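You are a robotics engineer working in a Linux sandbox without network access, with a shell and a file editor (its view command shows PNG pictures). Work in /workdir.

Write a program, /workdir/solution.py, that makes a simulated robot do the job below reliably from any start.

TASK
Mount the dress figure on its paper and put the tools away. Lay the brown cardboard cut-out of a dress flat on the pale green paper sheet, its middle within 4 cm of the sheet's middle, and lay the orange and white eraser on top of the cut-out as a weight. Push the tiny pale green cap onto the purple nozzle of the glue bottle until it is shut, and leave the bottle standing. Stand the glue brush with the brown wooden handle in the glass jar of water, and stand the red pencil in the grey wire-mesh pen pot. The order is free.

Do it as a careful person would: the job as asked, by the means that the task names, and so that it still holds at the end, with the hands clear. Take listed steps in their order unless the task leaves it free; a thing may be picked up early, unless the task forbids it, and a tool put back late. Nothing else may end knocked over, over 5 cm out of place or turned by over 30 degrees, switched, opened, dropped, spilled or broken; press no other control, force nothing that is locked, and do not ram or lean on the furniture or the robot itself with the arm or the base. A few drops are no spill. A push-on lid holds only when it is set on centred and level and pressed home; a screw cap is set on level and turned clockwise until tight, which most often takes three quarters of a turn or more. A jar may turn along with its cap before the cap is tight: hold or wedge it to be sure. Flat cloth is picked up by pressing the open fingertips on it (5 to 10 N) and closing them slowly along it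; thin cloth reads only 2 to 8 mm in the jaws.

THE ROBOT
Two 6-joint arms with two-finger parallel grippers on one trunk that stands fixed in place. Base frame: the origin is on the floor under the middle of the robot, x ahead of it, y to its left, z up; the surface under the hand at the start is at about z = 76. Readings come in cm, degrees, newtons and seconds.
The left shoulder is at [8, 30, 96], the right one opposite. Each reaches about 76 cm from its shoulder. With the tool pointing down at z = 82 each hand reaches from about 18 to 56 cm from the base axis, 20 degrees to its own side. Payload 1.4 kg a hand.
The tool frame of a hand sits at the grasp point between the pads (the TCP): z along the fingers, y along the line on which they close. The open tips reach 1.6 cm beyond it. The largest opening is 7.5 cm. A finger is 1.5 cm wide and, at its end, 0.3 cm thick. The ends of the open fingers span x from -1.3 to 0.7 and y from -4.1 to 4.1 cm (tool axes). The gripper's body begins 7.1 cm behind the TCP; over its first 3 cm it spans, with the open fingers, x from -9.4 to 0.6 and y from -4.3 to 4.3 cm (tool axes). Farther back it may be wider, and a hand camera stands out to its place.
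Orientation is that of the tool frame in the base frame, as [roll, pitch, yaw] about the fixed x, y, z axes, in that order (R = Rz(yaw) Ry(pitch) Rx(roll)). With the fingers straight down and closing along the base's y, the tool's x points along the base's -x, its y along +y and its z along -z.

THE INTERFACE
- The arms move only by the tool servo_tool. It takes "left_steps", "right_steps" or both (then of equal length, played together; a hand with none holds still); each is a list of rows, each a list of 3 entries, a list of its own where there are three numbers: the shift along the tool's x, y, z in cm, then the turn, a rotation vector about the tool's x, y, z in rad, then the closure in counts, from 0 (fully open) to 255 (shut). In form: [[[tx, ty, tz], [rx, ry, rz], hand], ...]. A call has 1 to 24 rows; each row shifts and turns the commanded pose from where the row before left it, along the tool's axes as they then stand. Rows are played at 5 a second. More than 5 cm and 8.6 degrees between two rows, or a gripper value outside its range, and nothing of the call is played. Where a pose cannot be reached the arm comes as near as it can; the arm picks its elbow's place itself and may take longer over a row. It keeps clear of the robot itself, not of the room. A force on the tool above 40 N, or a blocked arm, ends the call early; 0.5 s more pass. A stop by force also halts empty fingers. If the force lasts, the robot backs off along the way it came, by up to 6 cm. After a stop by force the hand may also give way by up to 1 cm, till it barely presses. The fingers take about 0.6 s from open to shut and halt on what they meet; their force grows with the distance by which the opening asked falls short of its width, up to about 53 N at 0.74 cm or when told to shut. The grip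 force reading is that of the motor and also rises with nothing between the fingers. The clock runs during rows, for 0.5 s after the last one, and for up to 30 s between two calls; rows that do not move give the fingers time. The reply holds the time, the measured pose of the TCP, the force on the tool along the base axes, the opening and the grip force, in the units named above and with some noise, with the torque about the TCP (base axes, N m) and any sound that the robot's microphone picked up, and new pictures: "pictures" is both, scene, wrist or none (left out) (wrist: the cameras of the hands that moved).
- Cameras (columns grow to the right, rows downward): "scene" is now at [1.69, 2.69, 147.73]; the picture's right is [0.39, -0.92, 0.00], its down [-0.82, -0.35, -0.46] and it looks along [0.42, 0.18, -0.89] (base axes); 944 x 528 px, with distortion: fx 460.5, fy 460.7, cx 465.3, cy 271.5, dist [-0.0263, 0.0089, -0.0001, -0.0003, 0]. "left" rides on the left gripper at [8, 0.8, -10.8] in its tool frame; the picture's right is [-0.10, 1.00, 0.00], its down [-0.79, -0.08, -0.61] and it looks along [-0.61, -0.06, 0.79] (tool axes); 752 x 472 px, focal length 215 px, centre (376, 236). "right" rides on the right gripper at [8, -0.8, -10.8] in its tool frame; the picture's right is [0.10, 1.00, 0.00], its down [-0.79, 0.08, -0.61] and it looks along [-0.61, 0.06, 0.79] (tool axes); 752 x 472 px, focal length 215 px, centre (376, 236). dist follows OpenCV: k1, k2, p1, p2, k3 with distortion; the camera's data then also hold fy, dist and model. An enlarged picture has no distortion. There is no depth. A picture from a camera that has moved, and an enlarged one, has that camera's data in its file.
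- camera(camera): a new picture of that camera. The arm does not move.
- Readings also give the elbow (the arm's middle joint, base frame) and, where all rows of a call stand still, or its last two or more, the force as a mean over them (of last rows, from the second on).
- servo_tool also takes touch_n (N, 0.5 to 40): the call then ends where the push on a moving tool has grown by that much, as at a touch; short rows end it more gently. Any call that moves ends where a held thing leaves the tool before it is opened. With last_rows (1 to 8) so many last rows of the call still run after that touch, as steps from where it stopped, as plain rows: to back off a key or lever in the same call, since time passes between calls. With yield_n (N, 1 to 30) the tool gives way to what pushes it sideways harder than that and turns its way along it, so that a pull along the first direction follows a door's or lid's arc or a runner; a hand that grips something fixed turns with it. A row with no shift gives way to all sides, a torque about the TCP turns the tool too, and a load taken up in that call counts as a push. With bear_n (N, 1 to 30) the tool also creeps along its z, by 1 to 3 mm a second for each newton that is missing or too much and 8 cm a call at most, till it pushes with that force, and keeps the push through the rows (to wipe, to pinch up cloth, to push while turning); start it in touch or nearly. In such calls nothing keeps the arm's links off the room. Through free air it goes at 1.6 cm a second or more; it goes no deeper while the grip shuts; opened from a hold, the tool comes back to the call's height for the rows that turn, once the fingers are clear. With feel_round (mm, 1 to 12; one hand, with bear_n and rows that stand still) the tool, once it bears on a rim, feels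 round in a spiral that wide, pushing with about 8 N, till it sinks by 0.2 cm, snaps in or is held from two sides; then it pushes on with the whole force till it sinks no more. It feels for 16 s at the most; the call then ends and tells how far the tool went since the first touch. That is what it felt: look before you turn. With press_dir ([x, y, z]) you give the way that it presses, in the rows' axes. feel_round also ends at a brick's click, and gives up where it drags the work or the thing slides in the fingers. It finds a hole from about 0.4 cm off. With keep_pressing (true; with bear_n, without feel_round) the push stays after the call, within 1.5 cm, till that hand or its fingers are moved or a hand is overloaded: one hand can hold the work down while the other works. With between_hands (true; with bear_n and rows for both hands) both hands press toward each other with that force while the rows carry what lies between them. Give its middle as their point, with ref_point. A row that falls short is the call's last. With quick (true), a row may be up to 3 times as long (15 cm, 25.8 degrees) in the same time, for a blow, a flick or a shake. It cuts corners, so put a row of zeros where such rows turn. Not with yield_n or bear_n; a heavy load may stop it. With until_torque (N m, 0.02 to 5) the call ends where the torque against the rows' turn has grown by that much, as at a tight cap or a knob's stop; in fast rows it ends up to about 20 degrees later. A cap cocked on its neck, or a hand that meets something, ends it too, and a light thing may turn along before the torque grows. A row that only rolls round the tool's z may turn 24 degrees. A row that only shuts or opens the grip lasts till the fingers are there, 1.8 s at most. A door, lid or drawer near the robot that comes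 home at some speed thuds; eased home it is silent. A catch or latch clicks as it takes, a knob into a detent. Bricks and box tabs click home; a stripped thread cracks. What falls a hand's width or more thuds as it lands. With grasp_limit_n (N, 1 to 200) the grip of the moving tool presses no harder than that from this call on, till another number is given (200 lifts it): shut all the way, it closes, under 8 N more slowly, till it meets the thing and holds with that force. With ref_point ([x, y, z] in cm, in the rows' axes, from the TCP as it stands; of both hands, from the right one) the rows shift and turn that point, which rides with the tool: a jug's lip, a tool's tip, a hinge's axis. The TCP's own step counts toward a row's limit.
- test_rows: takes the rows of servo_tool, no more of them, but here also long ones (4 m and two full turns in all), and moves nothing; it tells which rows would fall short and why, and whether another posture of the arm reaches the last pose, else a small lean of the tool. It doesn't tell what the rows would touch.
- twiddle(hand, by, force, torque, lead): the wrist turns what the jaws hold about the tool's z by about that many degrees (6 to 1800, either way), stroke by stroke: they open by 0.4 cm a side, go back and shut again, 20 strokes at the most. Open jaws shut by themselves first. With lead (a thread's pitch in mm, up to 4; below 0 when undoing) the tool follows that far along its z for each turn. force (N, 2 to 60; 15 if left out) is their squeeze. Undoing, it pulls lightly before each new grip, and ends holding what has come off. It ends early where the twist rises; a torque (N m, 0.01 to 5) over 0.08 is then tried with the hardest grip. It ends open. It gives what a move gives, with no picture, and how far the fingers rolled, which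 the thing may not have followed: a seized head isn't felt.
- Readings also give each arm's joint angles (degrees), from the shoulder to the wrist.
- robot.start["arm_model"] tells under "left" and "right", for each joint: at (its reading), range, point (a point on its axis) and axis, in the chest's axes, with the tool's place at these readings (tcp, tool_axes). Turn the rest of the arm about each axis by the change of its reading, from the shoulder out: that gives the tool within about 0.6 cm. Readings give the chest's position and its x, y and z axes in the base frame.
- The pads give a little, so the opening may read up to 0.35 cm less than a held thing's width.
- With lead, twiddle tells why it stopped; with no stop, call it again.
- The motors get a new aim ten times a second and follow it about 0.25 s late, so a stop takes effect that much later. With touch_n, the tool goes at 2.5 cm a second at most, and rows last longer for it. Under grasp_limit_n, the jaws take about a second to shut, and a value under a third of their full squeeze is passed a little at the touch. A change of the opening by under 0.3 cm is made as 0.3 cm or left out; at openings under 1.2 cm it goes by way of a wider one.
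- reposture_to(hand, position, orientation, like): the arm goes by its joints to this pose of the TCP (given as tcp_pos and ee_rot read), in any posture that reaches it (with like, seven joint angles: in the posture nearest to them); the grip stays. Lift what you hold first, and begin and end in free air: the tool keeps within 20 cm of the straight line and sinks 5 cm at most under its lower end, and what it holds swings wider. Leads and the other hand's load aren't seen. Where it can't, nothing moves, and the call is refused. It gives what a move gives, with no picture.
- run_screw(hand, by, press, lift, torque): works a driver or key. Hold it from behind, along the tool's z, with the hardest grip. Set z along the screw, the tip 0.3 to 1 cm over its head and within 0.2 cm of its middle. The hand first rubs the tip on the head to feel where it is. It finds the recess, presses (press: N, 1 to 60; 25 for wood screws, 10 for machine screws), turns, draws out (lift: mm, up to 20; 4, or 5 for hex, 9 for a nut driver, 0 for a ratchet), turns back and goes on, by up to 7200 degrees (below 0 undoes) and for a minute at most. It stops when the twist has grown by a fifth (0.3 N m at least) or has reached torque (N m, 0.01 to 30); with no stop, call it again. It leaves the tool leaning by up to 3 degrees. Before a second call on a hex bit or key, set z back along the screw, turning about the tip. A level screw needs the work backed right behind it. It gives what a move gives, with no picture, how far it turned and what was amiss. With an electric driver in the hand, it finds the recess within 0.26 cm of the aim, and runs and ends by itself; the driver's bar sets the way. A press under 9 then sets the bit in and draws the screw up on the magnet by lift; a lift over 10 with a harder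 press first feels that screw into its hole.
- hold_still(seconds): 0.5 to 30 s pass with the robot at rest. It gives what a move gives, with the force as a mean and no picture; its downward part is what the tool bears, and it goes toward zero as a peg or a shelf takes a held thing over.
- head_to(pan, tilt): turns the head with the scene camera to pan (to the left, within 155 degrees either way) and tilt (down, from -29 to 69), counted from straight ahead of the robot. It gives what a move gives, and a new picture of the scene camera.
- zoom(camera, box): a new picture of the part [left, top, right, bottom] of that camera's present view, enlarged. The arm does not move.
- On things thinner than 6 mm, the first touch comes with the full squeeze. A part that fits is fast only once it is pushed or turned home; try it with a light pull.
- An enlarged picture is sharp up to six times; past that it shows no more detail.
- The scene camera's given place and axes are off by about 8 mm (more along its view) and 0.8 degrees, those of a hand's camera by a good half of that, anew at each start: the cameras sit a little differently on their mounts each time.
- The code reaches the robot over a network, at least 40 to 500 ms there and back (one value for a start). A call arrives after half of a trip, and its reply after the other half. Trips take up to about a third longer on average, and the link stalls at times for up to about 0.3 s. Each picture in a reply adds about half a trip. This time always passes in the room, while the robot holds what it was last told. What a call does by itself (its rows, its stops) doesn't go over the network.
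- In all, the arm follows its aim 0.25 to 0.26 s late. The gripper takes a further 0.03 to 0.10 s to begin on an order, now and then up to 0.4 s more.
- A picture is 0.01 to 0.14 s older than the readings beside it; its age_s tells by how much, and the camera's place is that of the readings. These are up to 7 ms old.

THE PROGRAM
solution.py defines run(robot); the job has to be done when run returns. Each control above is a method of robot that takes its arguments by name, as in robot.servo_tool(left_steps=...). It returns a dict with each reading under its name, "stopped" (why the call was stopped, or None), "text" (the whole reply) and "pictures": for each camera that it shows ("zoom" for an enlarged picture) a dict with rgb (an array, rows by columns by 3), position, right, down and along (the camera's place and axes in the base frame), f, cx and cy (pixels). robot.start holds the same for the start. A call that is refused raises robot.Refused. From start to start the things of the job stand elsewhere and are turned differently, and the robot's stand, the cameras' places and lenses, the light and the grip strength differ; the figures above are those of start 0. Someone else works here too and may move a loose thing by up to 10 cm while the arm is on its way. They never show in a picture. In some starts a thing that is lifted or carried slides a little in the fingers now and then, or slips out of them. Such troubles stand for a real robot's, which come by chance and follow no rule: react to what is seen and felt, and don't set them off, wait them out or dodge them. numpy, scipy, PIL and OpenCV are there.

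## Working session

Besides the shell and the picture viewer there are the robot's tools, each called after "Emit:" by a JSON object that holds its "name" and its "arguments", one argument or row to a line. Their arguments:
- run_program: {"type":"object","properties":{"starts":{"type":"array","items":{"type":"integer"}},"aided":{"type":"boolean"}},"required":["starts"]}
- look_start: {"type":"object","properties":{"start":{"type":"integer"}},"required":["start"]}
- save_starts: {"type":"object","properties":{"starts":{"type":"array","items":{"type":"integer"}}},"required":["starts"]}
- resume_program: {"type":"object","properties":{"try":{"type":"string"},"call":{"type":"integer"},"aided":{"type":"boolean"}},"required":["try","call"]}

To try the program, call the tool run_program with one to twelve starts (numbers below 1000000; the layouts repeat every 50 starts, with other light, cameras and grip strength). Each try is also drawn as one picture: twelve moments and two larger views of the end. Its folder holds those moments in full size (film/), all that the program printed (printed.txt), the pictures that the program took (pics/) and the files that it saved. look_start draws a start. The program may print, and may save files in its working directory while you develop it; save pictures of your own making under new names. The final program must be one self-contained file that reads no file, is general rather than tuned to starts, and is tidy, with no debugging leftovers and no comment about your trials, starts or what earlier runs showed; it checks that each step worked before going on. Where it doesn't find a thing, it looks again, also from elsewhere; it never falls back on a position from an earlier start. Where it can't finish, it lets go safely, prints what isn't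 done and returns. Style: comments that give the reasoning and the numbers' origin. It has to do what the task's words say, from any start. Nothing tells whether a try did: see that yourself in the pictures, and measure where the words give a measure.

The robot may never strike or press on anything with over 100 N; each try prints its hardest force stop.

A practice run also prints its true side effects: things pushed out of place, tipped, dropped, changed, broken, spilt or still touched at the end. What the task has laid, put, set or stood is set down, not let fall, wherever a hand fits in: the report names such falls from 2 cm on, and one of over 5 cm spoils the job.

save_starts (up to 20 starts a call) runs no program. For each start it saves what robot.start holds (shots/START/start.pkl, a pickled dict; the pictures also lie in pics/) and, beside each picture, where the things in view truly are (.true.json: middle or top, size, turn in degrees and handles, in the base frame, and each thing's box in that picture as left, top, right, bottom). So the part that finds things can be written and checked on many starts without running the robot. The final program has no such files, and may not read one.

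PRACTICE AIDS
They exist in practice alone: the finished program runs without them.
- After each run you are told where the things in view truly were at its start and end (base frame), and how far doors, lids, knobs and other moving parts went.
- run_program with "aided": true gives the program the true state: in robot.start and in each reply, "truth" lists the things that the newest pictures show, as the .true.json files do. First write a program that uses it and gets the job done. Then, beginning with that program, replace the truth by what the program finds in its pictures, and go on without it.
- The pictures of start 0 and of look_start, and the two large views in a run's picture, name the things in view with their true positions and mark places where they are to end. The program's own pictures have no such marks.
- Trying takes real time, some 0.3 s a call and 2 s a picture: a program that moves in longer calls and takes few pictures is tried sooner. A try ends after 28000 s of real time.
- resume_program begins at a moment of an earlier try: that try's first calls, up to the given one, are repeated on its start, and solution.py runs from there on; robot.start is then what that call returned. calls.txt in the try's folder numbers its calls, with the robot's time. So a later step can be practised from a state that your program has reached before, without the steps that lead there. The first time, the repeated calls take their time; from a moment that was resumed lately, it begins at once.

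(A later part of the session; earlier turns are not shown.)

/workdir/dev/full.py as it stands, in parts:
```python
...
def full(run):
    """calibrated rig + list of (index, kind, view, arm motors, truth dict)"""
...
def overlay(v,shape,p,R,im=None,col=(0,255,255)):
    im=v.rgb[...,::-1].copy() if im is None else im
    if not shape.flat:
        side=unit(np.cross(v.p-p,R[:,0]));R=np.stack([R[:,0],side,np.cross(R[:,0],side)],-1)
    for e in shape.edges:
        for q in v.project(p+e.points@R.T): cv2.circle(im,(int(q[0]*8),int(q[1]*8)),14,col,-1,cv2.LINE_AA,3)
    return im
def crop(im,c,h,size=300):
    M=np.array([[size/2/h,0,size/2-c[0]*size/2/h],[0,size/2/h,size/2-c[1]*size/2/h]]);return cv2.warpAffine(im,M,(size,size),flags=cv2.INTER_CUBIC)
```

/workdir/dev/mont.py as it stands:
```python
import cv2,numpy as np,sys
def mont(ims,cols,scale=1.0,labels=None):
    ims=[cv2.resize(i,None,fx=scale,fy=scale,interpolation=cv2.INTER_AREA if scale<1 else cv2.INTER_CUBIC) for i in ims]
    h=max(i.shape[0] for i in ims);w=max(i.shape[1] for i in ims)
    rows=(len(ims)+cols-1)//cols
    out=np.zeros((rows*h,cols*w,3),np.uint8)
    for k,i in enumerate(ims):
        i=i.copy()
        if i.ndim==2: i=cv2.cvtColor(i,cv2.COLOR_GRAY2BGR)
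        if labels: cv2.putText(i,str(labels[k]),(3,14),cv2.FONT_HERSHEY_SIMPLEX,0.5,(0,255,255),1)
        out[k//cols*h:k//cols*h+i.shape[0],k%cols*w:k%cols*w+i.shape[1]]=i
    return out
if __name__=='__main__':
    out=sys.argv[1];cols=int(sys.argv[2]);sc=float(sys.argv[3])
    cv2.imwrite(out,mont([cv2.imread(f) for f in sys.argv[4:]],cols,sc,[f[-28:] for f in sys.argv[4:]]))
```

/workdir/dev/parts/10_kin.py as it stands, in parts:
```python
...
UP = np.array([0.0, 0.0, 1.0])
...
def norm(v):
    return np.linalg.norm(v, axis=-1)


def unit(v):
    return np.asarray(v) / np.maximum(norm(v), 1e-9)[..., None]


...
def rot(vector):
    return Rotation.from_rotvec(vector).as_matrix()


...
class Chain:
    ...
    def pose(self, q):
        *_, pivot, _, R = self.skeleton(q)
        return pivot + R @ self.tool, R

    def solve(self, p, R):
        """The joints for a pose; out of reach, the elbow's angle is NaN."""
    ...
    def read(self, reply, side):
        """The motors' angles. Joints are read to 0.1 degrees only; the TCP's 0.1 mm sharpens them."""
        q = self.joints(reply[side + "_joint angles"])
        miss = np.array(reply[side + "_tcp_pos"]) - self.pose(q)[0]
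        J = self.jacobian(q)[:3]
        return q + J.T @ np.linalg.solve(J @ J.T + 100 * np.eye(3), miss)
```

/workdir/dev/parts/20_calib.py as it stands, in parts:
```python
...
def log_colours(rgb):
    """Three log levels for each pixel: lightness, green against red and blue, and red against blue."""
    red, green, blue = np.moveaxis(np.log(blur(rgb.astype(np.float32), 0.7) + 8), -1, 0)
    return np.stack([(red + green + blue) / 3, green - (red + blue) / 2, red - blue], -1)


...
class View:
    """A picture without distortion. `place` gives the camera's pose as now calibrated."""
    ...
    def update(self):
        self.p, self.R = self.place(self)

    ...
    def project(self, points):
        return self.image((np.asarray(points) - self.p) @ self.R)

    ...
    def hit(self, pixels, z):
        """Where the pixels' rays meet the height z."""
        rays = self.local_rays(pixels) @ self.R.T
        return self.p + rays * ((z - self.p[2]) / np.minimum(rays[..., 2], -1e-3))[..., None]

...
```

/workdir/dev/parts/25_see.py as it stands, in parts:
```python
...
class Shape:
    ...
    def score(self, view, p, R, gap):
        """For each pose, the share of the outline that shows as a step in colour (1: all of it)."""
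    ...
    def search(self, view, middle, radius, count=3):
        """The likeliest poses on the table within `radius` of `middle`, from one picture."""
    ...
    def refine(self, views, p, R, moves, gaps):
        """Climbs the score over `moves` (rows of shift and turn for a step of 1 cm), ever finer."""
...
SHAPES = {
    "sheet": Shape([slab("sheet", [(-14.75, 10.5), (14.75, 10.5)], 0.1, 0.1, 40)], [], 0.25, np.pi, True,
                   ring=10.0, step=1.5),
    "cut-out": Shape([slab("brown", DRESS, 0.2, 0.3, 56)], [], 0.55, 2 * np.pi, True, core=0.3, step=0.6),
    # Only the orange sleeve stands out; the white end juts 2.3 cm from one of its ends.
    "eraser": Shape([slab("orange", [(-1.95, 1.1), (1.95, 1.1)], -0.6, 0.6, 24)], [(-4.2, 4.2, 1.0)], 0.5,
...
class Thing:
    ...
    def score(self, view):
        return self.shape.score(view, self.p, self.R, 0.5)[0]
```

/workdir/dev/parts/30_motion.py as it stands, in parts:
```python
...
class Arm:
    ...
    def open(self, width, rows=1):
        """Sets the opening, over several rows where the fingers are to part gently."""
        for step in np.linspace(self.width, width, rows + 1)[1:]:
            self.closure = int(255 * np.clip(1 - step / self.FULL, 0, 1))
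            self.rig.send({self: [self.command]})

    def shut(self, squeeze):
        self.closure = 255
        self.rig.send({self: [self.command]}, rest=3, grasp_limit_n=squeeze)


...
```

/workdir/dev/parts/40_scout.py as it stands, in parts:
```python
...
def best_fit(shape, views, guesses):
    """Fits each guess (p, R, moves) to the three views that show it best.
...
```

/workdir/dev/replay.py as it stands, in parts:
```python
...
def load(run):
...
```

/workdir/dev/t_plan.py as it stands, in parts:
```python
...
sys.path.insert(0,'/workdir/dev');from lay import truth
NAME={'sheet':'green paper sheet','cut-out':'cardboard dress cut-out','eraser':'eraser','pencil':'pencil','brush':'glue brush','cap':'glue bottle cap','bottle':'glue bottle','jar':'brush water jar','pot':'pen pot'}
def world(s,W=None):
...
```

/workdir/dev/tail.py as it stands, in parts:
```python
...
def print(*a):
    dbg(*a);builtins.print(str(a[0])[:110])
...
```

```bash
cd /workdir; cat > dev/track.py <<'E'
# usage: track.py RUN a b [name]: command (tracked from rows) vs motors
exec(open('/workdir/dev/full.py').read())
def track(run):
    rig,views,log=full(run);cmd={};out={}
    for a in rig.arms: cmd[a.side]=a.nominal.pose(a.nominal.read(log[0][2],a.side))
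    for i,(n,k,r) in enumerate(log):
        if 'left_tcp_pos' not in r or i==0: continue
        for a in rig.arms:
            s=a.side;p,R=cmd[s];m=a.nominal.read(r,s)
            for t,w,_ in k.get(s+'_steps',[]): p,R=p+R@t,R@rot(w)
            if n=='reposture_to' and k['hand']==s: p,R=np.array(k['position']),Rotation.from_euler('xyz',k['orientation'],degrees=True).as_matrix()
            if r['stopped']: p,R=a.nominal.pose(m)
            cmd[s]=p,R
            if s+'_steps' in k or k.get('hand')==s: out[i]=(a,m,a.nominal.solve(p,R),r,len(k.get(s+'_steps',[])))
    return rig,views,log,out
if __name__=='__main__':
    np.set_printoptions(precision=2,floatmode='fixed',sign=' ')
    rig,views,log,out=track(sys.argv[1])
    for i in range(int(sys.argv[2]),int(sys.argv[3])+1):
        if i not in out: continue
        a,m,c,r,n=out[i];t=[x['centre'] for x in r.get('truth',[]) if sys.argv[4:] and x['name'].endswith(sys.argv[4])]
        print(i,a.side[0],n,np.degrees(m).round().astype(int),'lead',np.degrees(c-m),'p',a.chain.pose(m+a.offset)[0],r[a.side+'_wrist_force'],*t,r.get('heard',''))
E
python3 dev/track.py 017_start230 116 126 cap; python3 dev/track.py 017_start230 186 198 cap;  python3 dev/track.py 017_start200 199 212 cap
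```

```text
116 l 19 [-20  51  44  61  19  36] lead [-0.06  0.36  0.37 -0.98 -0.21 -0.36] p [ 55.38   8.98  93.02] [-5.9, 1.4, -1.6] [56.2, 8.7, 91.4] 
119 l 5 [-20  51  47  58  19  35] lead [-0.39 -1.12  0.79 -0.80 -0.27 -0.39] p [ 55.28   8.72  91.77] [7.6, -1.4, 1.8] [56.2, 8.6, 90.1] 
120 l 3 [-20  50  46  59  19  35] lead [-0.20 -0.63  0.75 -0.39  0.36 -0.09] p [ 55.34   8.27  93.04] [4.6, -1.1, 1.1] [56.3, 8.1, 91.4] 
121 l 4 [-20  50  47  58  18  35] lead [-0.17 -0.63  0.74 -0.67 -0.12 -0.18] p [ 55.25   8.55  92.20] [2.2, 0.0, -0.2] [56.2, 8.4, 90.6] 
122 l 3 [-20  50  48  58  18  35] lead [-0.13 -0.62  0.41 -0.25  0.41 -0.10] p [ 55.29   8.48  92.07] [6.3, -1.2, 2.5] [56.2, 8.3, 90.4] 
123 l 11 [-20  49  52  53  19  35] lead [-0.04  0.25  1.16  0.29 -0.15  0.21] p [ 55.87   8.30  91.59] [6.0, -2.2, 4.8] [56.8, 7.9, 90.0] 
124 l 8 [-20  51  45  60  19  35] lead [-0.12  0.73 -0.44  0.26 -0.36 -0.24] p [ 55.23   8.43  92.99] [-12.5, 4.5, -2.6] [56.1, 8.3, 91.4] 
125 l 4 [-20  51  45  60  18  35] lead [ 0.00  0.27 -0.07  0.21 -0.16 -0.08] p [ 55.57   8.62  92.81] [0.1, -0.8, 0.3] [56.4, 8.2, 91.2] 
126 l 3 [-20  51  45  60  19  35] lead [-0.07  0.10 -0.32  0.16  0.24 -0.09] p [ 55.19   8.55  92.50] [-10.1, 3.4, -2.5] [56.0, 8.1, 90.9] 
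186 l 13 [-25  45  57  49  -7 -13] lead [-0.39 -0.82  0.25 -0.49 -0.23 -0.39] p [ 54.74   8.32  92.35] [2.5, -0.6, -0.9] [56.2, 8.6, 91.3] 
187 l 3 [-25  45  56  50  -7 -14] lead [-0.24 -0.68  0.63 -0.68  0.47 -0.19] p [ 54.74   7.95  93.19] [-2.8, 2.3, -1.4] [56.3, 8.3, 92.1] 
188 l 3 [-25  45  56  50  -7 -14] lead [-0.18 -0.67  1.03 -0.97 -0.21 -0.19] p [ 54.73   8.06  92.91] [-0.9, 0.6, -0.6] [56.3, 8.4, 91.9] 
191 l 5 [-25  45  59  47  -7 -13] lead [ 0.25 -0.34  0.36 -0.38  0.54  0.41] p [ 54.89   8.33  91.71] [9.7, -5.0, 2.4] [56.3, 8.4, 90.6] 
192 l 10 [-24  45  63  43  -7 -13] lead [ 0.01  0.74  0.40 -0.82  0.12  0.11] p [ 54.80   8.53  89.91] [0.9, -0.6, 1.3] [56.2, 8.6, 88.9] 
193 l 7 [-25  45  63  42  -7 -13] lead [-0.19  0.36  1.63 -1.71 -0.28 -0.29] p [ 54.88   8.34  89.16] [-2.6, 0.8, 1.9] [56.4, 8.6, 88.2] 
194 l 10 [-25  46  64  43  -7 -13] lead [-0.08  6.87  4.80  7.04  1.06  0.02] p [ 54.32   8.66  88.49] [-0.3, 0.3, 19.1] [56.0, 8.7, 88.0] snap
195 l 4 [-24  45  63  44  -7 -13] lead [-0.06  0.30  0.76 -0.74  0.12 -0.01] p [ 54.43   8.72  89.09] [-2.8, 0.8, 0.9] [55.8, 8.8, 88.1] 
196 l 1 [-25  45  63  44  -7 -13] lead [ 0.05  0.29  0.79 -0.81  0.21 -0.00] p [ 54.38   8.65  89.10] [0.6, -0.1, -0.6] [55.6, 8.8, 88.0] 
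197 l 1 [-25  45  63  44  -7 -13] lead [ 0.05  0.29  0.79 -0.81  0.21 -0.00] p [ 54.38   8.65  89.10] [0.8, 0.3, -0.9] [55.6, 8.8, 88.0] 
198 l 6 [-24  43  59  49  -7 -13] lead [ 0.08 -0.94 -0.34  0.26  0.16  0.09] p [ 54.39   8.72  92.74] [-0.4, -0.7, -2.3] [55.6, 8.8, 88.0] 
199 l 16 [-27  41  61  78   3 102] lead [ 0.46  0.96 -0.74 -0.20  0.05  0.64] p [ 47.69  12.10  92.84] [-6.4, 1.3, 0.3] [48.0, 12.0, 91.2] 
202 l 5 [-27  41  65  75   3 102] lead [ 0.46 -0.62  0.18  0.01  0.19  0.55] p [ 47.48  12.06  91.74] [5.2, -3.0, 1.0] [47.8, 12.0, 90.1] 
203 l 3 [-27  40  65  75   2 102] lead [ 0.39 -0.47 -0.53  0.43 -0.01  0.46] p [ 47.43  12.54  91.63] [4.5, -4.0, 0.7] [47.8, 12.5, 89.9] 
204 l 3 [-27  40  65  75   2 102] lead [ 0.31 -0.40 -0.91  0.58  0.34  0.35] p [ 47.49  12.41  91.65] [2.9, -1.9, -0.7] [47.9, 12.4, 90.0] 
205 l 3 [-27  40  65  75   3 102] lead [ 0.31 -0.39 -0.86  0.50  0.16  0.36] p [ 47.44  12.30  91.62] [1.7, -1.9, -1.1] [47.8, 12.3, 89.9] 
206 l 3 [-27  40  65  75   2 102] lead [ 0.28 -0.31 -0.95  0.58 -0.22  0.36] p [ 47.49  12.41  91.64] [1.5, -0.5, -0.8] [47.9, 12.4, 90.0] 
207 l 8 [-27  40  69  71   3 102] lead [ 0.14  1.16 -0.50  0.23  0.28  0.22] p [ 47.37  12.23  90.01] [-1.1, -0.3, 1.4] [47.8, 12.3, 88.4] 
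208 l 6 [-27  40  70  69   2 102] lead [ 0.36  1.64  0.17 -0.30  0.35  0.55] p [ 47.58  12.33  89.72] [2.8, -1.8, 4.5] [48.0, 12.3, 88.1] 
209 l 10 [-27  41  70  70   3 102] lead [ 0.20  6.66  3.29  1.60  5.36  0.15] p [ 47.29  12.31  89.31] [0.4, -0.6, 20.1] [47.9, 12.3, 88.0] snap
210 l 4 [-27  40  70  69   2 102] lead [ 0.15  0.56 -0.30  0.57  0.42  0.01] p [ 47.45  12.24  89.65] [4.6, -3.1, 3.0] [47.9, 12.4, 88.0] 
211 l 1 [-27  40  70  70   3 102] lead [ 0.12  0.55 -0.51  0.37  0.19  0.01] p [ 47.26  12.28  89.52] [1.4, -0.8, 0.7] [48.0, 12.3, 88.0] 
212 l 1 [-27  40  71  70   2 102] lead [ 0.18  0.55 -0.53  0.33  0.21  0.01] p [ 47.23  12.26  89.51] [-0.5, 0.4, 0.5] [48.0, 12.3, 88.0] 
```

```bash
cd /workdir; sed -i 's/side=unit(np.cross(v.p-p,R\[:,0\]));R=/side=unit(np.cross(v.p-p,R[:,0]))*np.copysign(1,(v.p-p)@R[:,0]);R=/' dev/full.py; cat > /tmp/t2.py <<'E'
exec(open('/workdir/dev/full.py').read())
ims=[]
for run,idx in (('017_start230',(118,190)),('017_start200',(201,))):
  rig,views,log=full(run)
  for i,k,v,m,T in views:
    if i in idx:
        sh=SHAPES['bottle'];t=np.r_[T['glue bottle']['centre'][:2],76]
        l,c,p,R=best_fit(sh,[v],[(p,R,sh.slides) for p,R in sh.search(v,t,3)]);print(i,k,l,c,p,t,v.p)
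        ims.append(cv2.resize(overlay(v,sh,p,R),None,fx=.7,fy=.7))
cv2.imwrite('/tmp/a.png',np.hstack(ims))
E
python3 /tmp/t2.py
```

```text
118 zleft 0.7967335 0.74570435 [55.62  7.87 76.  ] [55.9  8.7 76. ] [49.7  19.48 97.65]
190 zleft 0.7726179 0.7197937 [55.9   8.12 76.  ] [55.9  8.7 76. ] [43.05 10.47 97.58]
201 zleft 0.7559704 0.70853245 [47.55 12.25 76.  ] [48.  12.3 76. ] [ 53.3   17.73 103.04]
```

View /tmp/a.png

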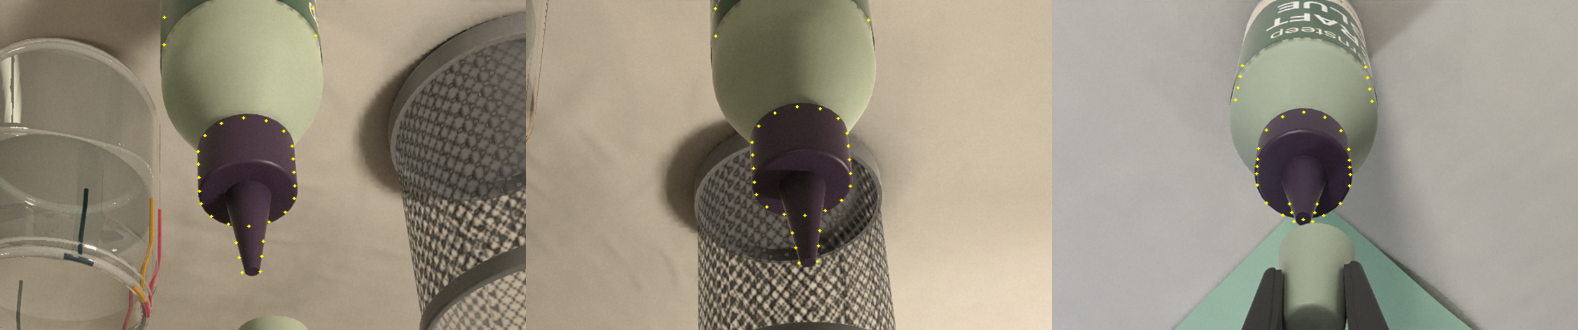

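```bash
cd /workdir; cat > /tmp/t3.py <<'E'
exec(open('/workdir/dev/track.py').read().split("if __name__")[0])
np.set_printoptions(precision=2,floatmode='fixed',sign=' ')
for run,a0,b0,nm in (('017_start208',24,36,'cut-out'),('017_start200',23,31,'cut-out'),('017_start200',91,103,'eraser')):
    rig,views,log,out=track(run);print(run,[np.degrees(a.offset) for a in rig.arms],[a.chain.base for a in rig.arms])
    for i in range(a0,b0+1):
        if i not in out: continue
        a,m,c,r,n=out[i];p,R=a.chain.pose(m+a.offset);tip=p+R@np.r_[-np.tanh(10*R[2,:2])*[.68,.3],1.6]
        print(i,a.side[0],n,np.degrees(m).round().astype(int),'lead',np.degrees(c-m),'tip',tip,'Rz',R[2],[x['centre'] for x in r.get('truth',[]) if x['name'].endswith(nm)])
E
python3 /tmp/t3.py
```

```text
017_start208 [array([ 0.29,  0.14, -0.65, -2.86,  0.87,  1.16]), array([ 0.09,  0.37, -1.02, -2.61,  1.38, -1.68])] [array([  5.62,  29.83,  96.12]), array([  5.45, -29.92,  96.09])]
24 l 16 [-38  74  40  19 -15 -72] lead [-0.03  0.81 -0.04 -0.73 -0.26 -0.07] tip [ 62.05 -13.88  81.14] Rz [-0.39 -0.68 -0.61] [[60.9, -13.5, 76.2]]
26 l 6 [-38  82  30  21 -15 -73] lead [ 0.24  1.64 -1.21  0.46  0.21  0.21] tip [ 63.07 -14.03  78.43] Rz [-0.39 -0.69 -0.61] [[60.9, -13.5, 76.2]]
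27 l 3 [-37  82  33  18 -16 -73] lead [ 0.10  1.48 -0.76  0.48 -0.26  0.12] tip [ 62.97 -13.57  77.00] Rz [-0.40 -0.68 -0.62] [[60.9, -13.5, 76.2]]
28 l 3 [-37  83  31  18 -15 -73] lead [ 0.13  0.41 -0.21  0.79  0.32  0.11] tip [ 62.98 -13.91  76.80] Rz [-0.39 -0.68 -0.61] [[60.9, -13.5, 76.2]]
29 l 4 [-37  85  27  22 -15 -73] lead [ 0.06 -1.31  2.08 -1.50 -0.09  0.12] tip [ 63.06 -13.69  76.95] Rz [-0.40 -0.67 -0.63] [[60.9, -13.5, 76.2]]
30 l 3 [-37  84  23  25 -15 -72] lead [ 0.04 -1.07  1.14 -1.00  0.11  0.01] tip [ 63.21 -14.10  78.82] Rz [-0.39 -0.68 -0.62] [[60.9, -13.5, 76.2]]
31 l 10 [-38  84  29  19 -15 -73] lead [ 0.01  1.45  0.05  0.04 -0.10 -0.04] tip [ 63.24 -14.14  76.73] Rz [-0.39 -0.69 -0.61] [[60.9, -13.5, 76.2]]
32 l 4 [-38  85  27  20 -15 -73] lead [-0.03  1.07  3.14  2.85  0.03  0.49] tip [ 63.25 -14.09  76.60] Rz [-0.40 -0.69 -0.61] [[60.9, -13.5, 76.2]]
33 l 18 [-37  77  45  11 -15 -72] lead [ 0.41  0.78  2.15  4.70 -0.12  0.99] tip [ 62.59 -12.48  76.67] Rz [-0.40 -0.68 -0.61] [[60.9, -13.5, 76.2]]
34 l 18 [-36  68  64   1 -14 -71] lead [ 0.41  0.57  1.92  4.77 -0.54  0.83] tip [60.73 -9.90 76.27] Rz [-0.40 -0.68 -0.62] [[60.9, -13.5, 76.2]]
35 l 18 [-34  60  81  -8 -12 -70] lead [ 0.61  0.45  1.92  4.84 -0.76  0.57] tip [58.33 -6.63 76.18] Rz [-0.40 -0.68 -0.62] [[60.9, -13.5, 76.2]]
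36 l 7 [-34  54  81  -2 -13 -71] lead [-0.10 -1.23  0.01 -0.14 -0.24 -0.33] tip [58.23 -6.65 80.19] Rz [-0.39 -0.67 -0.62] [[60.9, -13.5, 76.2]]
017_start200 [array([-0.90,  0.16, -0.27, -0.90, -3.20, -0.02]), array([ 0.41,  0.38, -0.16,  3.23,  2.09, -1.94])] [array([  5.17,  29.78,  96.26]), array([  6.78, -29.73,  95.99])]
23 r 24 [  9  45  80  33   1  71] lead [ 0.02  0.98 -0.42 -0.08  0.09  0.16] tip [ 56.44 -18.02  80.66] Rz [-0.17  0.29 -0.94] [[57.0, -18.0, 76.2]]
25 r 5 [  9  48  81  28   1  71] lead [-0.14  0.80  0.28 -0.23 -0.30  0.10] tip [ 56.80 -17.98  77.88] Rz [-0.17  0.30 -0.94] [[57.0, -18.0, 76.2]]
26 r 7 [  9  49  82  26   1  71] lead [ 0.00  1.07  0.71 -1.11  0.10 -0.07] tip [ 56.76 -17.97  76.32] Rz [-0.17  0.29 -0.94] [[57.0, -18.0, 76.2]]
27 r 4 [  9  49  82  26   1  71] lead [ 0.01  1.39  0.77  1.58  0.58 -0.29] tip [ 56.75 -18.01  76.27] Rz [-0.17  0.29 -0.94] [[57.0, -18.0, 76.2]]
28 r 15 [  6  42  96  19   0  69] lead [-0.49  0.55  1.58  3.38  1.26 -1.08] tip [ 53.15 -20.22  76.29] Rz [-0.16  0.30 -0.94] [[53.8, -19.9, 76.2]]
29 r 14 [  4  35 109  13  -1  66] lead [-0.68  0.48  1.60  3.36  1.31 -1.23] tip [ 49.25 -22.61  76.26] Rz [-0.16  0.30 -0.94] [[50.2, -22.1, 76.2]]
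30 r 6 [  4  29 106  21  -1  66] lead [ 0.15 -0.92 -0.49  0.46  0.33  0.11] tip [ 49.19 -22.59  80.54] Rz [-0.17  0.29 -0.94] [[50.2, -22.1, 76.2]]
31 r 21 [-75  18  81  81   0   0] lead [-0.38 -0.68 -0.60  0.33 -0.06 -0.60] tip [ 14.04 -58.70  97.63] Rz [ 0.06 -0.04 -1.00] [[50.2, -22.1, 76.2]]
017_start200 [array([-0.90,  0.16, -0.27, -0.90, -3.20, -0.02]), array([ 0.41,  0.38, -0.16,  3.23,  2.09, -1.94])] [array([  5.17,  29.78,  96.26]), array([  6.78, -29.73,  95.99])]
91 l 15 [-19  64  54  16  26  34] lead [-0.33  1.02 -0.25 -0.24 -0.31 -0.40] tip [ 65.50   2.55  81.67] Rz [-0.76  0.20 -0.62] [[65.8, 2.2, 76.6]]
94 l 5 [-20  69  51  14  26  34] lead [-0.38  1.06 -0.47 -0.86 -0.28 -0.46] tip [ 65.83   1.58  78.96] Rz [-0.76  0.20 -0.62] [[65.8, 2.2, 76.6]]
95 l 3 [-20  69  52  12  27  34] lead [-0.27  1.05 -0.40  0.05  0.50 -0.16] tip [ 65.49   1.36  78.25] Rz [-0.76  0.20 -0.61] [[65.8, 2.2, 76.6]]
96 l 3 [-20  69  52  12  26  34] lead [-0.19  0.96 -0.71  0.07 -0.22 -0.16] tip [ 65.59   1.35  78.33] Rz [-0.76  0.20 -0.61] [[65.8, 2.2, 76.6]]
97 l 3 [-20  69  52  12  26  34] lead [-0.25  0.94 -1.00  0.25 -0.52 -0.16] tip [ 65.54   1.44  78.26] Rz [-0.76  0.20 -0.62] [[65.8, 2.2, 76.6]]
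98 l 3 [-20  69  52  12  26  34] lead [-0.21  0.96 -1.07  0.20  0.03 -0.15] tip [ 65.61   1.36  78.34] Rz [-0.76  0.20 -0.61] [[65.8, 2.2, 76.6]]
99 l 6 [-20  71  51  11  26  34] lead [-0.10  1.20 -0.32 -0.49 -0.03  0.35] tip [ 66.00   1.35  77.42] Rz [-0.76  0.21 -0.61] [[65.8, 2.2, 76.6]]
100 l 4 [-20  70  51  11  26  34] lead [-0.10  1.91  0.73  3.93 -0.62 -0.41] tip [ 66.04   1.47  77.34] Rz [-0.76  0.21 -0.61] [[65.8, 2.2, 76.6]]
101 l 19 [-18  62  70   3  28  36] lead [ 0.65  0.24  1.22  3.81 -0.73  0.02] tip [ 62.60   4.35  76.22] Rz [-0.75  0.19 -0.63] [[66.0, 2.2, 76.6]]
102 l 19 [-16  53  89  -5  30  38] lead [ 0.69  0.28  0.88  3.88 -0.81  0.10] tip [ 58.84   7.91  76.15] Rz [-0.75  0.18 -0.63] [[66.0, 2.2, 76.6]]
103 l 6 [-16  46  90  -2  29  37] lead [-0.04 -0.85 -0.38  0.10 -0.00 -0.12] tip [ 58.76   7.88  80.40] Rz [-0.76  0.20 -0.62] [[66.0, 2.2, 76.6]]
```

```bash
cd /workdir; cat > /tmp/t4.py <<'E'
exec(open('/workdir/dev/full.py').read())
out=[]
for run in sorted(glob.glob('/workdir/runs/01[4-7]*')):
    run=run.split('/')[-1]
    try: rig,views,log=full(run)
    except Exception as e: print(run,'x',e);continue
    capv=None
    for i,k,v,m,T in views:
        if k[0]!='z' or v.arm is None or 'glue bottle cap' not in T: continue
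        a=v.arm;t=np.array(T['glue bottle cap']['centre']);mid=v.hit(v.size/2,77)
        d=lambda v:dict(rgb=v.rgb,p=v.p,R=v.R,f=v.f,c=v.c,size=v.size,white=v.white)
        if t[2]<77.3 and norm((mid-t)[:2])<3 and T['glue bottle cap']['tilt']<10:
            j=next((j for j in range(i,min(i+14,len(log))) if 'grasp_limit_n' in log[j][1]),None)
            if j: capv=d(v),a.chain.pose(a.nominal.read(log[j-1][2],a.side)+a.offset),t,i,a.chain.pose(m[rig.arms.index(a)]+a.offset)
        elif t[2]>89 and capv and 'glue bottle' in T:
            b=np.array(T['glue bottle']['centre']);pose=a.chain.pose(m[rig.arms.index(a)]+a.offset)
            out.append((run,i,capv,d(v),pose,t,b));print(run,capv[3],i,t-b)
pickle.dump(out,open('/tmp/CB.pkl','wb'))
E
python3 /tmp/t4.py
```

```text
015_start19 x [Errno 2] No such file or directory: '/workdir/runs/015_start19/log.pkl'
016_start150 191 211 [-1.1 -0.8  7.7]
016_start153 166 179 [-0.3 -0.5  9.4]
016_start169 107 116 [0.3 0.  9.3]
016_start180 86 105 [ 0.9 -0.2  8.6]
017_start200 189 201 [ 0.  -0.3  8.8]
017_start203 88 98 [-0.3 -0.4  9.1]
017_start208 148 165 [0.6 0.  8.9]
017_start230 108 118 [0.3 0.  9. ]
017_start230 108 130 [ 0.2 -0.6  8.9]
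017_start230 108 140 [ 0.2 -0.4  9. ]
017_start230 161 173 [0.8 0.2 9.4]
017_start230 161 181 [ 0.2 -0.3  9.1]
017_start230 161 190 [ 0.4 -0.3  9.5]
```

```bash
cd /workdir; cat > /tmp/t5.py <<'E'
exec(open('/workdir/dev/full.py').read())
def mk(d):
    v=View.__new__(View);v.__dict__.update(d);v.levels=log_colours(v.rgb);v.maps={};return v
def fit(sh,v,t,free):
    l,c,p,R=best_fit(sh,[v],[(p,R,sh.slides) for p,R in sh.search(v,t,3)])
    if free:
        ray=unit(p+sh.cores[0]-v.p);best=[]
        for s in np.arange(-1.2,1.21,.1):
            q,_=sh.refine([v],p+s*ray,R,sh.slides,[.1,.05]);best.append((sh.score(v,q,R,.04)[0]+sh.score(v,q,R,.08)[0],s,q))
        sc=np.array([b[0] for b in best]);w=np.exp((sc-sc.max())/.03);return (w@np.array([b[2] for b in best]))/w.sum(),sc.max()/2
    return p,c
for run,i,(cv,g,tc,ic,hov),bv,pose,t,b in pickle.load(open('/tmp/CB.pkl','rb')):
    cv,bv=mk(cv),mk(bv);o=[]
    for free in (0,1):
        pc,s1=fit(SHAPES['cap'],cv,tc,free);pb,s2=fit(SHAPES['bottle'],bv,b,free)
        h=g[1].T@(pc+1.15*UP-g[0]);h[1]=0
        e=(t-b+[0,0,6.4])-(pose[0]+pose[1]@h-pb);out=unit(-pose[1][:,0]*[1,1,0])
        o.append(f"along {e@out:5.2f} side {e@np.cross(UP,out):5.2f} z {e[2]:5.2f}"+(f" dz {pc[2]-76:5.2f} {pb[2]-76:5.2f} sc {s1:.2f} {s2:.2f}" if free else ''))
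    print(run[-8:],i,f'tilt {np.degrees(np.arcsin(-pose[1][2,0])):3.0f}',' | '.join(o))
E
python3 /tmp/t5.py
```

```text
start150 211 tilt   1 along  0.74 side -0.04 z -0.09 | along  0.80 side -0.05 z -0.37 dz  0.43  0.15 sc 0.87 0.58
start153 179 tilt  -0 along  0.18 side -0.09 z  0.23 | along  0.49 side -0.08 z -0.29 dz  0.31 -0.22 sc 0.86 0.60
start169 116 tilt   0 along  0.18 side  0.06 z  0.39 | along  0.17 side  0.04 z  0.13 dz  0.27  0.01 sc 0.85 0.45
start180 105 tilt  30 along  0.50 side  0.01 z -0.39 | along  0.24 side -0.01 z -0.19 dz  0.00  0.21 sc 0.92 0.60
start200 201 tilt  -1 along  0.16 side -0.02 z -0.46 | along  0.18 side -0.02 z -0.74 dz  0.15 -0.14 sc 0.89 0.55
start203 98 tilt   0 along  0.11 side -0.12 z  0.25 | along  0.25 side -0.09 z  0.05 dz  0.37  0.17 sc 0.87 0.56
start208 165 tilt  -9 along -0.05 side -0.07 z  0.01 | along  0.07 side -0.04 z -0.20 dz  0.34  0.13 sc 0.89 0.48
start230 118 tilt  30 along  0.52 side -0.07 z -0.22 | along  0.19 side -0.04 z -0.01 dz -0.01  0.21 sc 0.92 0.64
start230 130 tilt  30 along  0.58 side -0.07 z -0.20 | along  0.32 side -0.04 z -0.05 dz -0.01  0.14 sc 0.92 0.62
start230 140 tilt  30 along  0.57 side -0.05 z -0.21 | along  0.25 side -0.02 z  0.02 dz -0.01  0.22 sc 0.92 0.63
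start230 173 tilt  30 along  0.53 side -0.04 z  0.05 | along  0.26 side  0.00 z  0.24 dz -0.05  0.13 sc 0.89 0.66
start230 181 tilt  29 along  0.54 side  0.02 z  0.04 | along  0.24 side  0.03 z  0.22 dz -0.05  0.12 sc 0.89 0.62
start230 190 tilt  29 along  0.60 side  0.05 z  0.05 | along  0.35 side  0.04 z  0.22 dz -0.05  0.12 sc 0.89 0.60
```

```bash
cd /workdir; cat > /tmp/t6.py <<'E'
exec(open('/workdir/dev/full.py').read())
def mk(d):
    v=View.__new__(View);v.__dict__.update(d);v.levels=log_colours(v.rgb);v.maps={};return v
ims=[];seen=set()
for run,i,(cv,g,tc,ic,hov),bv,pose,t,b in pickle.load(open('/tmp/CB.pkl','rb')):
    if (run,ic) in seen: continue
    seen.add((run,ic));v=mk(cv);sh=SHAPES['cap'];l,c,p,R=best_fit(sh,[v],[(p,R,sh.slides) for p,R in sh.search(v,tc,3)])
    if run[-3:] in('230','200','180'): ims.append(crop(overlay(v,sh,p,R),v.project(p+UP),110,380))
    log=pickle.load(open(f'/workdir/runs/{run}/log.pkl','rb'));j=next(j for j in range(ic,ic+14) if 'grasp_limit_n' in log[j][1])
    C=lambda j:np.array([x for x in log[j][2]['truth'] if x['name'].endswith('cap')][0]['centre'])
    s='left' if 'left_steps' in log[j][1] else 'right';P=lambda j:np.array(log[j][2][s+'_tcp_pos'])
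    out=unit(-g[1][:,0]*[1,1,0]);A=np.array([out,np.cross(UP,out),UP])
    print(run[-8:],f'tilt {np.degrees(np.arcsin(-g[1][2,0])):3.0f}','pre',A@(C(j-1)-tc),'shut',A@(C(j)-C(j-1)),'tcp',A@(P(j)-P(j-1)),'lift',A@(C(j+1)-C(j)-P(j+1)+P(j)))
cv2.imwrite('/tmp/a.png',np.hstack(ims))
E
python3 /tmp/t6.py; python3 -c "
import json,glob
for t in json.load(open(glob.glob('/workdir/shots/0/pics/*scene.true.json')[0])):
    if 'bottle' in t['name']: print(t)"
```

```text
start150 tilt   1 pre [0. 0. 0.] shut [-0.09  0.72  0.2 ] tcp [-0.06  0.27 -0.03] lift [-0.1   0.04 -0.18]
start153 tilt  -0 pre [0. 0. 0.] shut [ 0.14 -0.04  0.1 ] tcp [-0.05  0.06 -0.09] lift [-0.03  0.05 -0.07]
start169 tilt   0 pre [0. 0. 0.] shut [-0.1   0.44  0.1 ] tcp [-0.11  0.27 -0.31] lift [-0.02 -0.02 -0.05]
start180 tilt  29 pre [0. 0. 0.] shut [-0.02 -0.41  0.2 ] tcp [-0.04 -0.02  0.  ] lift [ 0.06 -0.13  0.02]
start200 tilt  -0 pre [0. 0. 0.] shut [-0.05  0.09  0.1 ] tcp [-0.1   0.01 -0.09] lift [-0.15 -0.11 -0.58]
start203 tilt   0 pre [0. 0. 0.] shut [ 0.02 -0.1   0.1 ] tcp [-0.07 -0.07 -0.22] lift [-0.02 -0.13  0.02]
start208 tilt -10 pre [0. 0. 0.] shut [-0.12  0.08  0.1 ] tcp [0.01 0.   0.02] lift [ 0.    0.04 -0.08]
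start230 tilt  30 pre [0. 0. 0.] shut [0.15 0.33 0.1 ] tcp [0.06 0.34 0.21] lift [-0.01 -0.06 -0.04]
start230 tilt  30 pre [0. 0. 0.] shut [0.13 0.18 0.2 ] tcp [-0.01  0.13  0.01] lift [ 0.05  0.24 -0.12]Traceback (most recent call last):
  File "<string>", line 4, in <module>
    if 'bottle' in t['name']: print(t)
                   ~^^^^^^^^
TypeError: string indices must be integers, not 'str'
```

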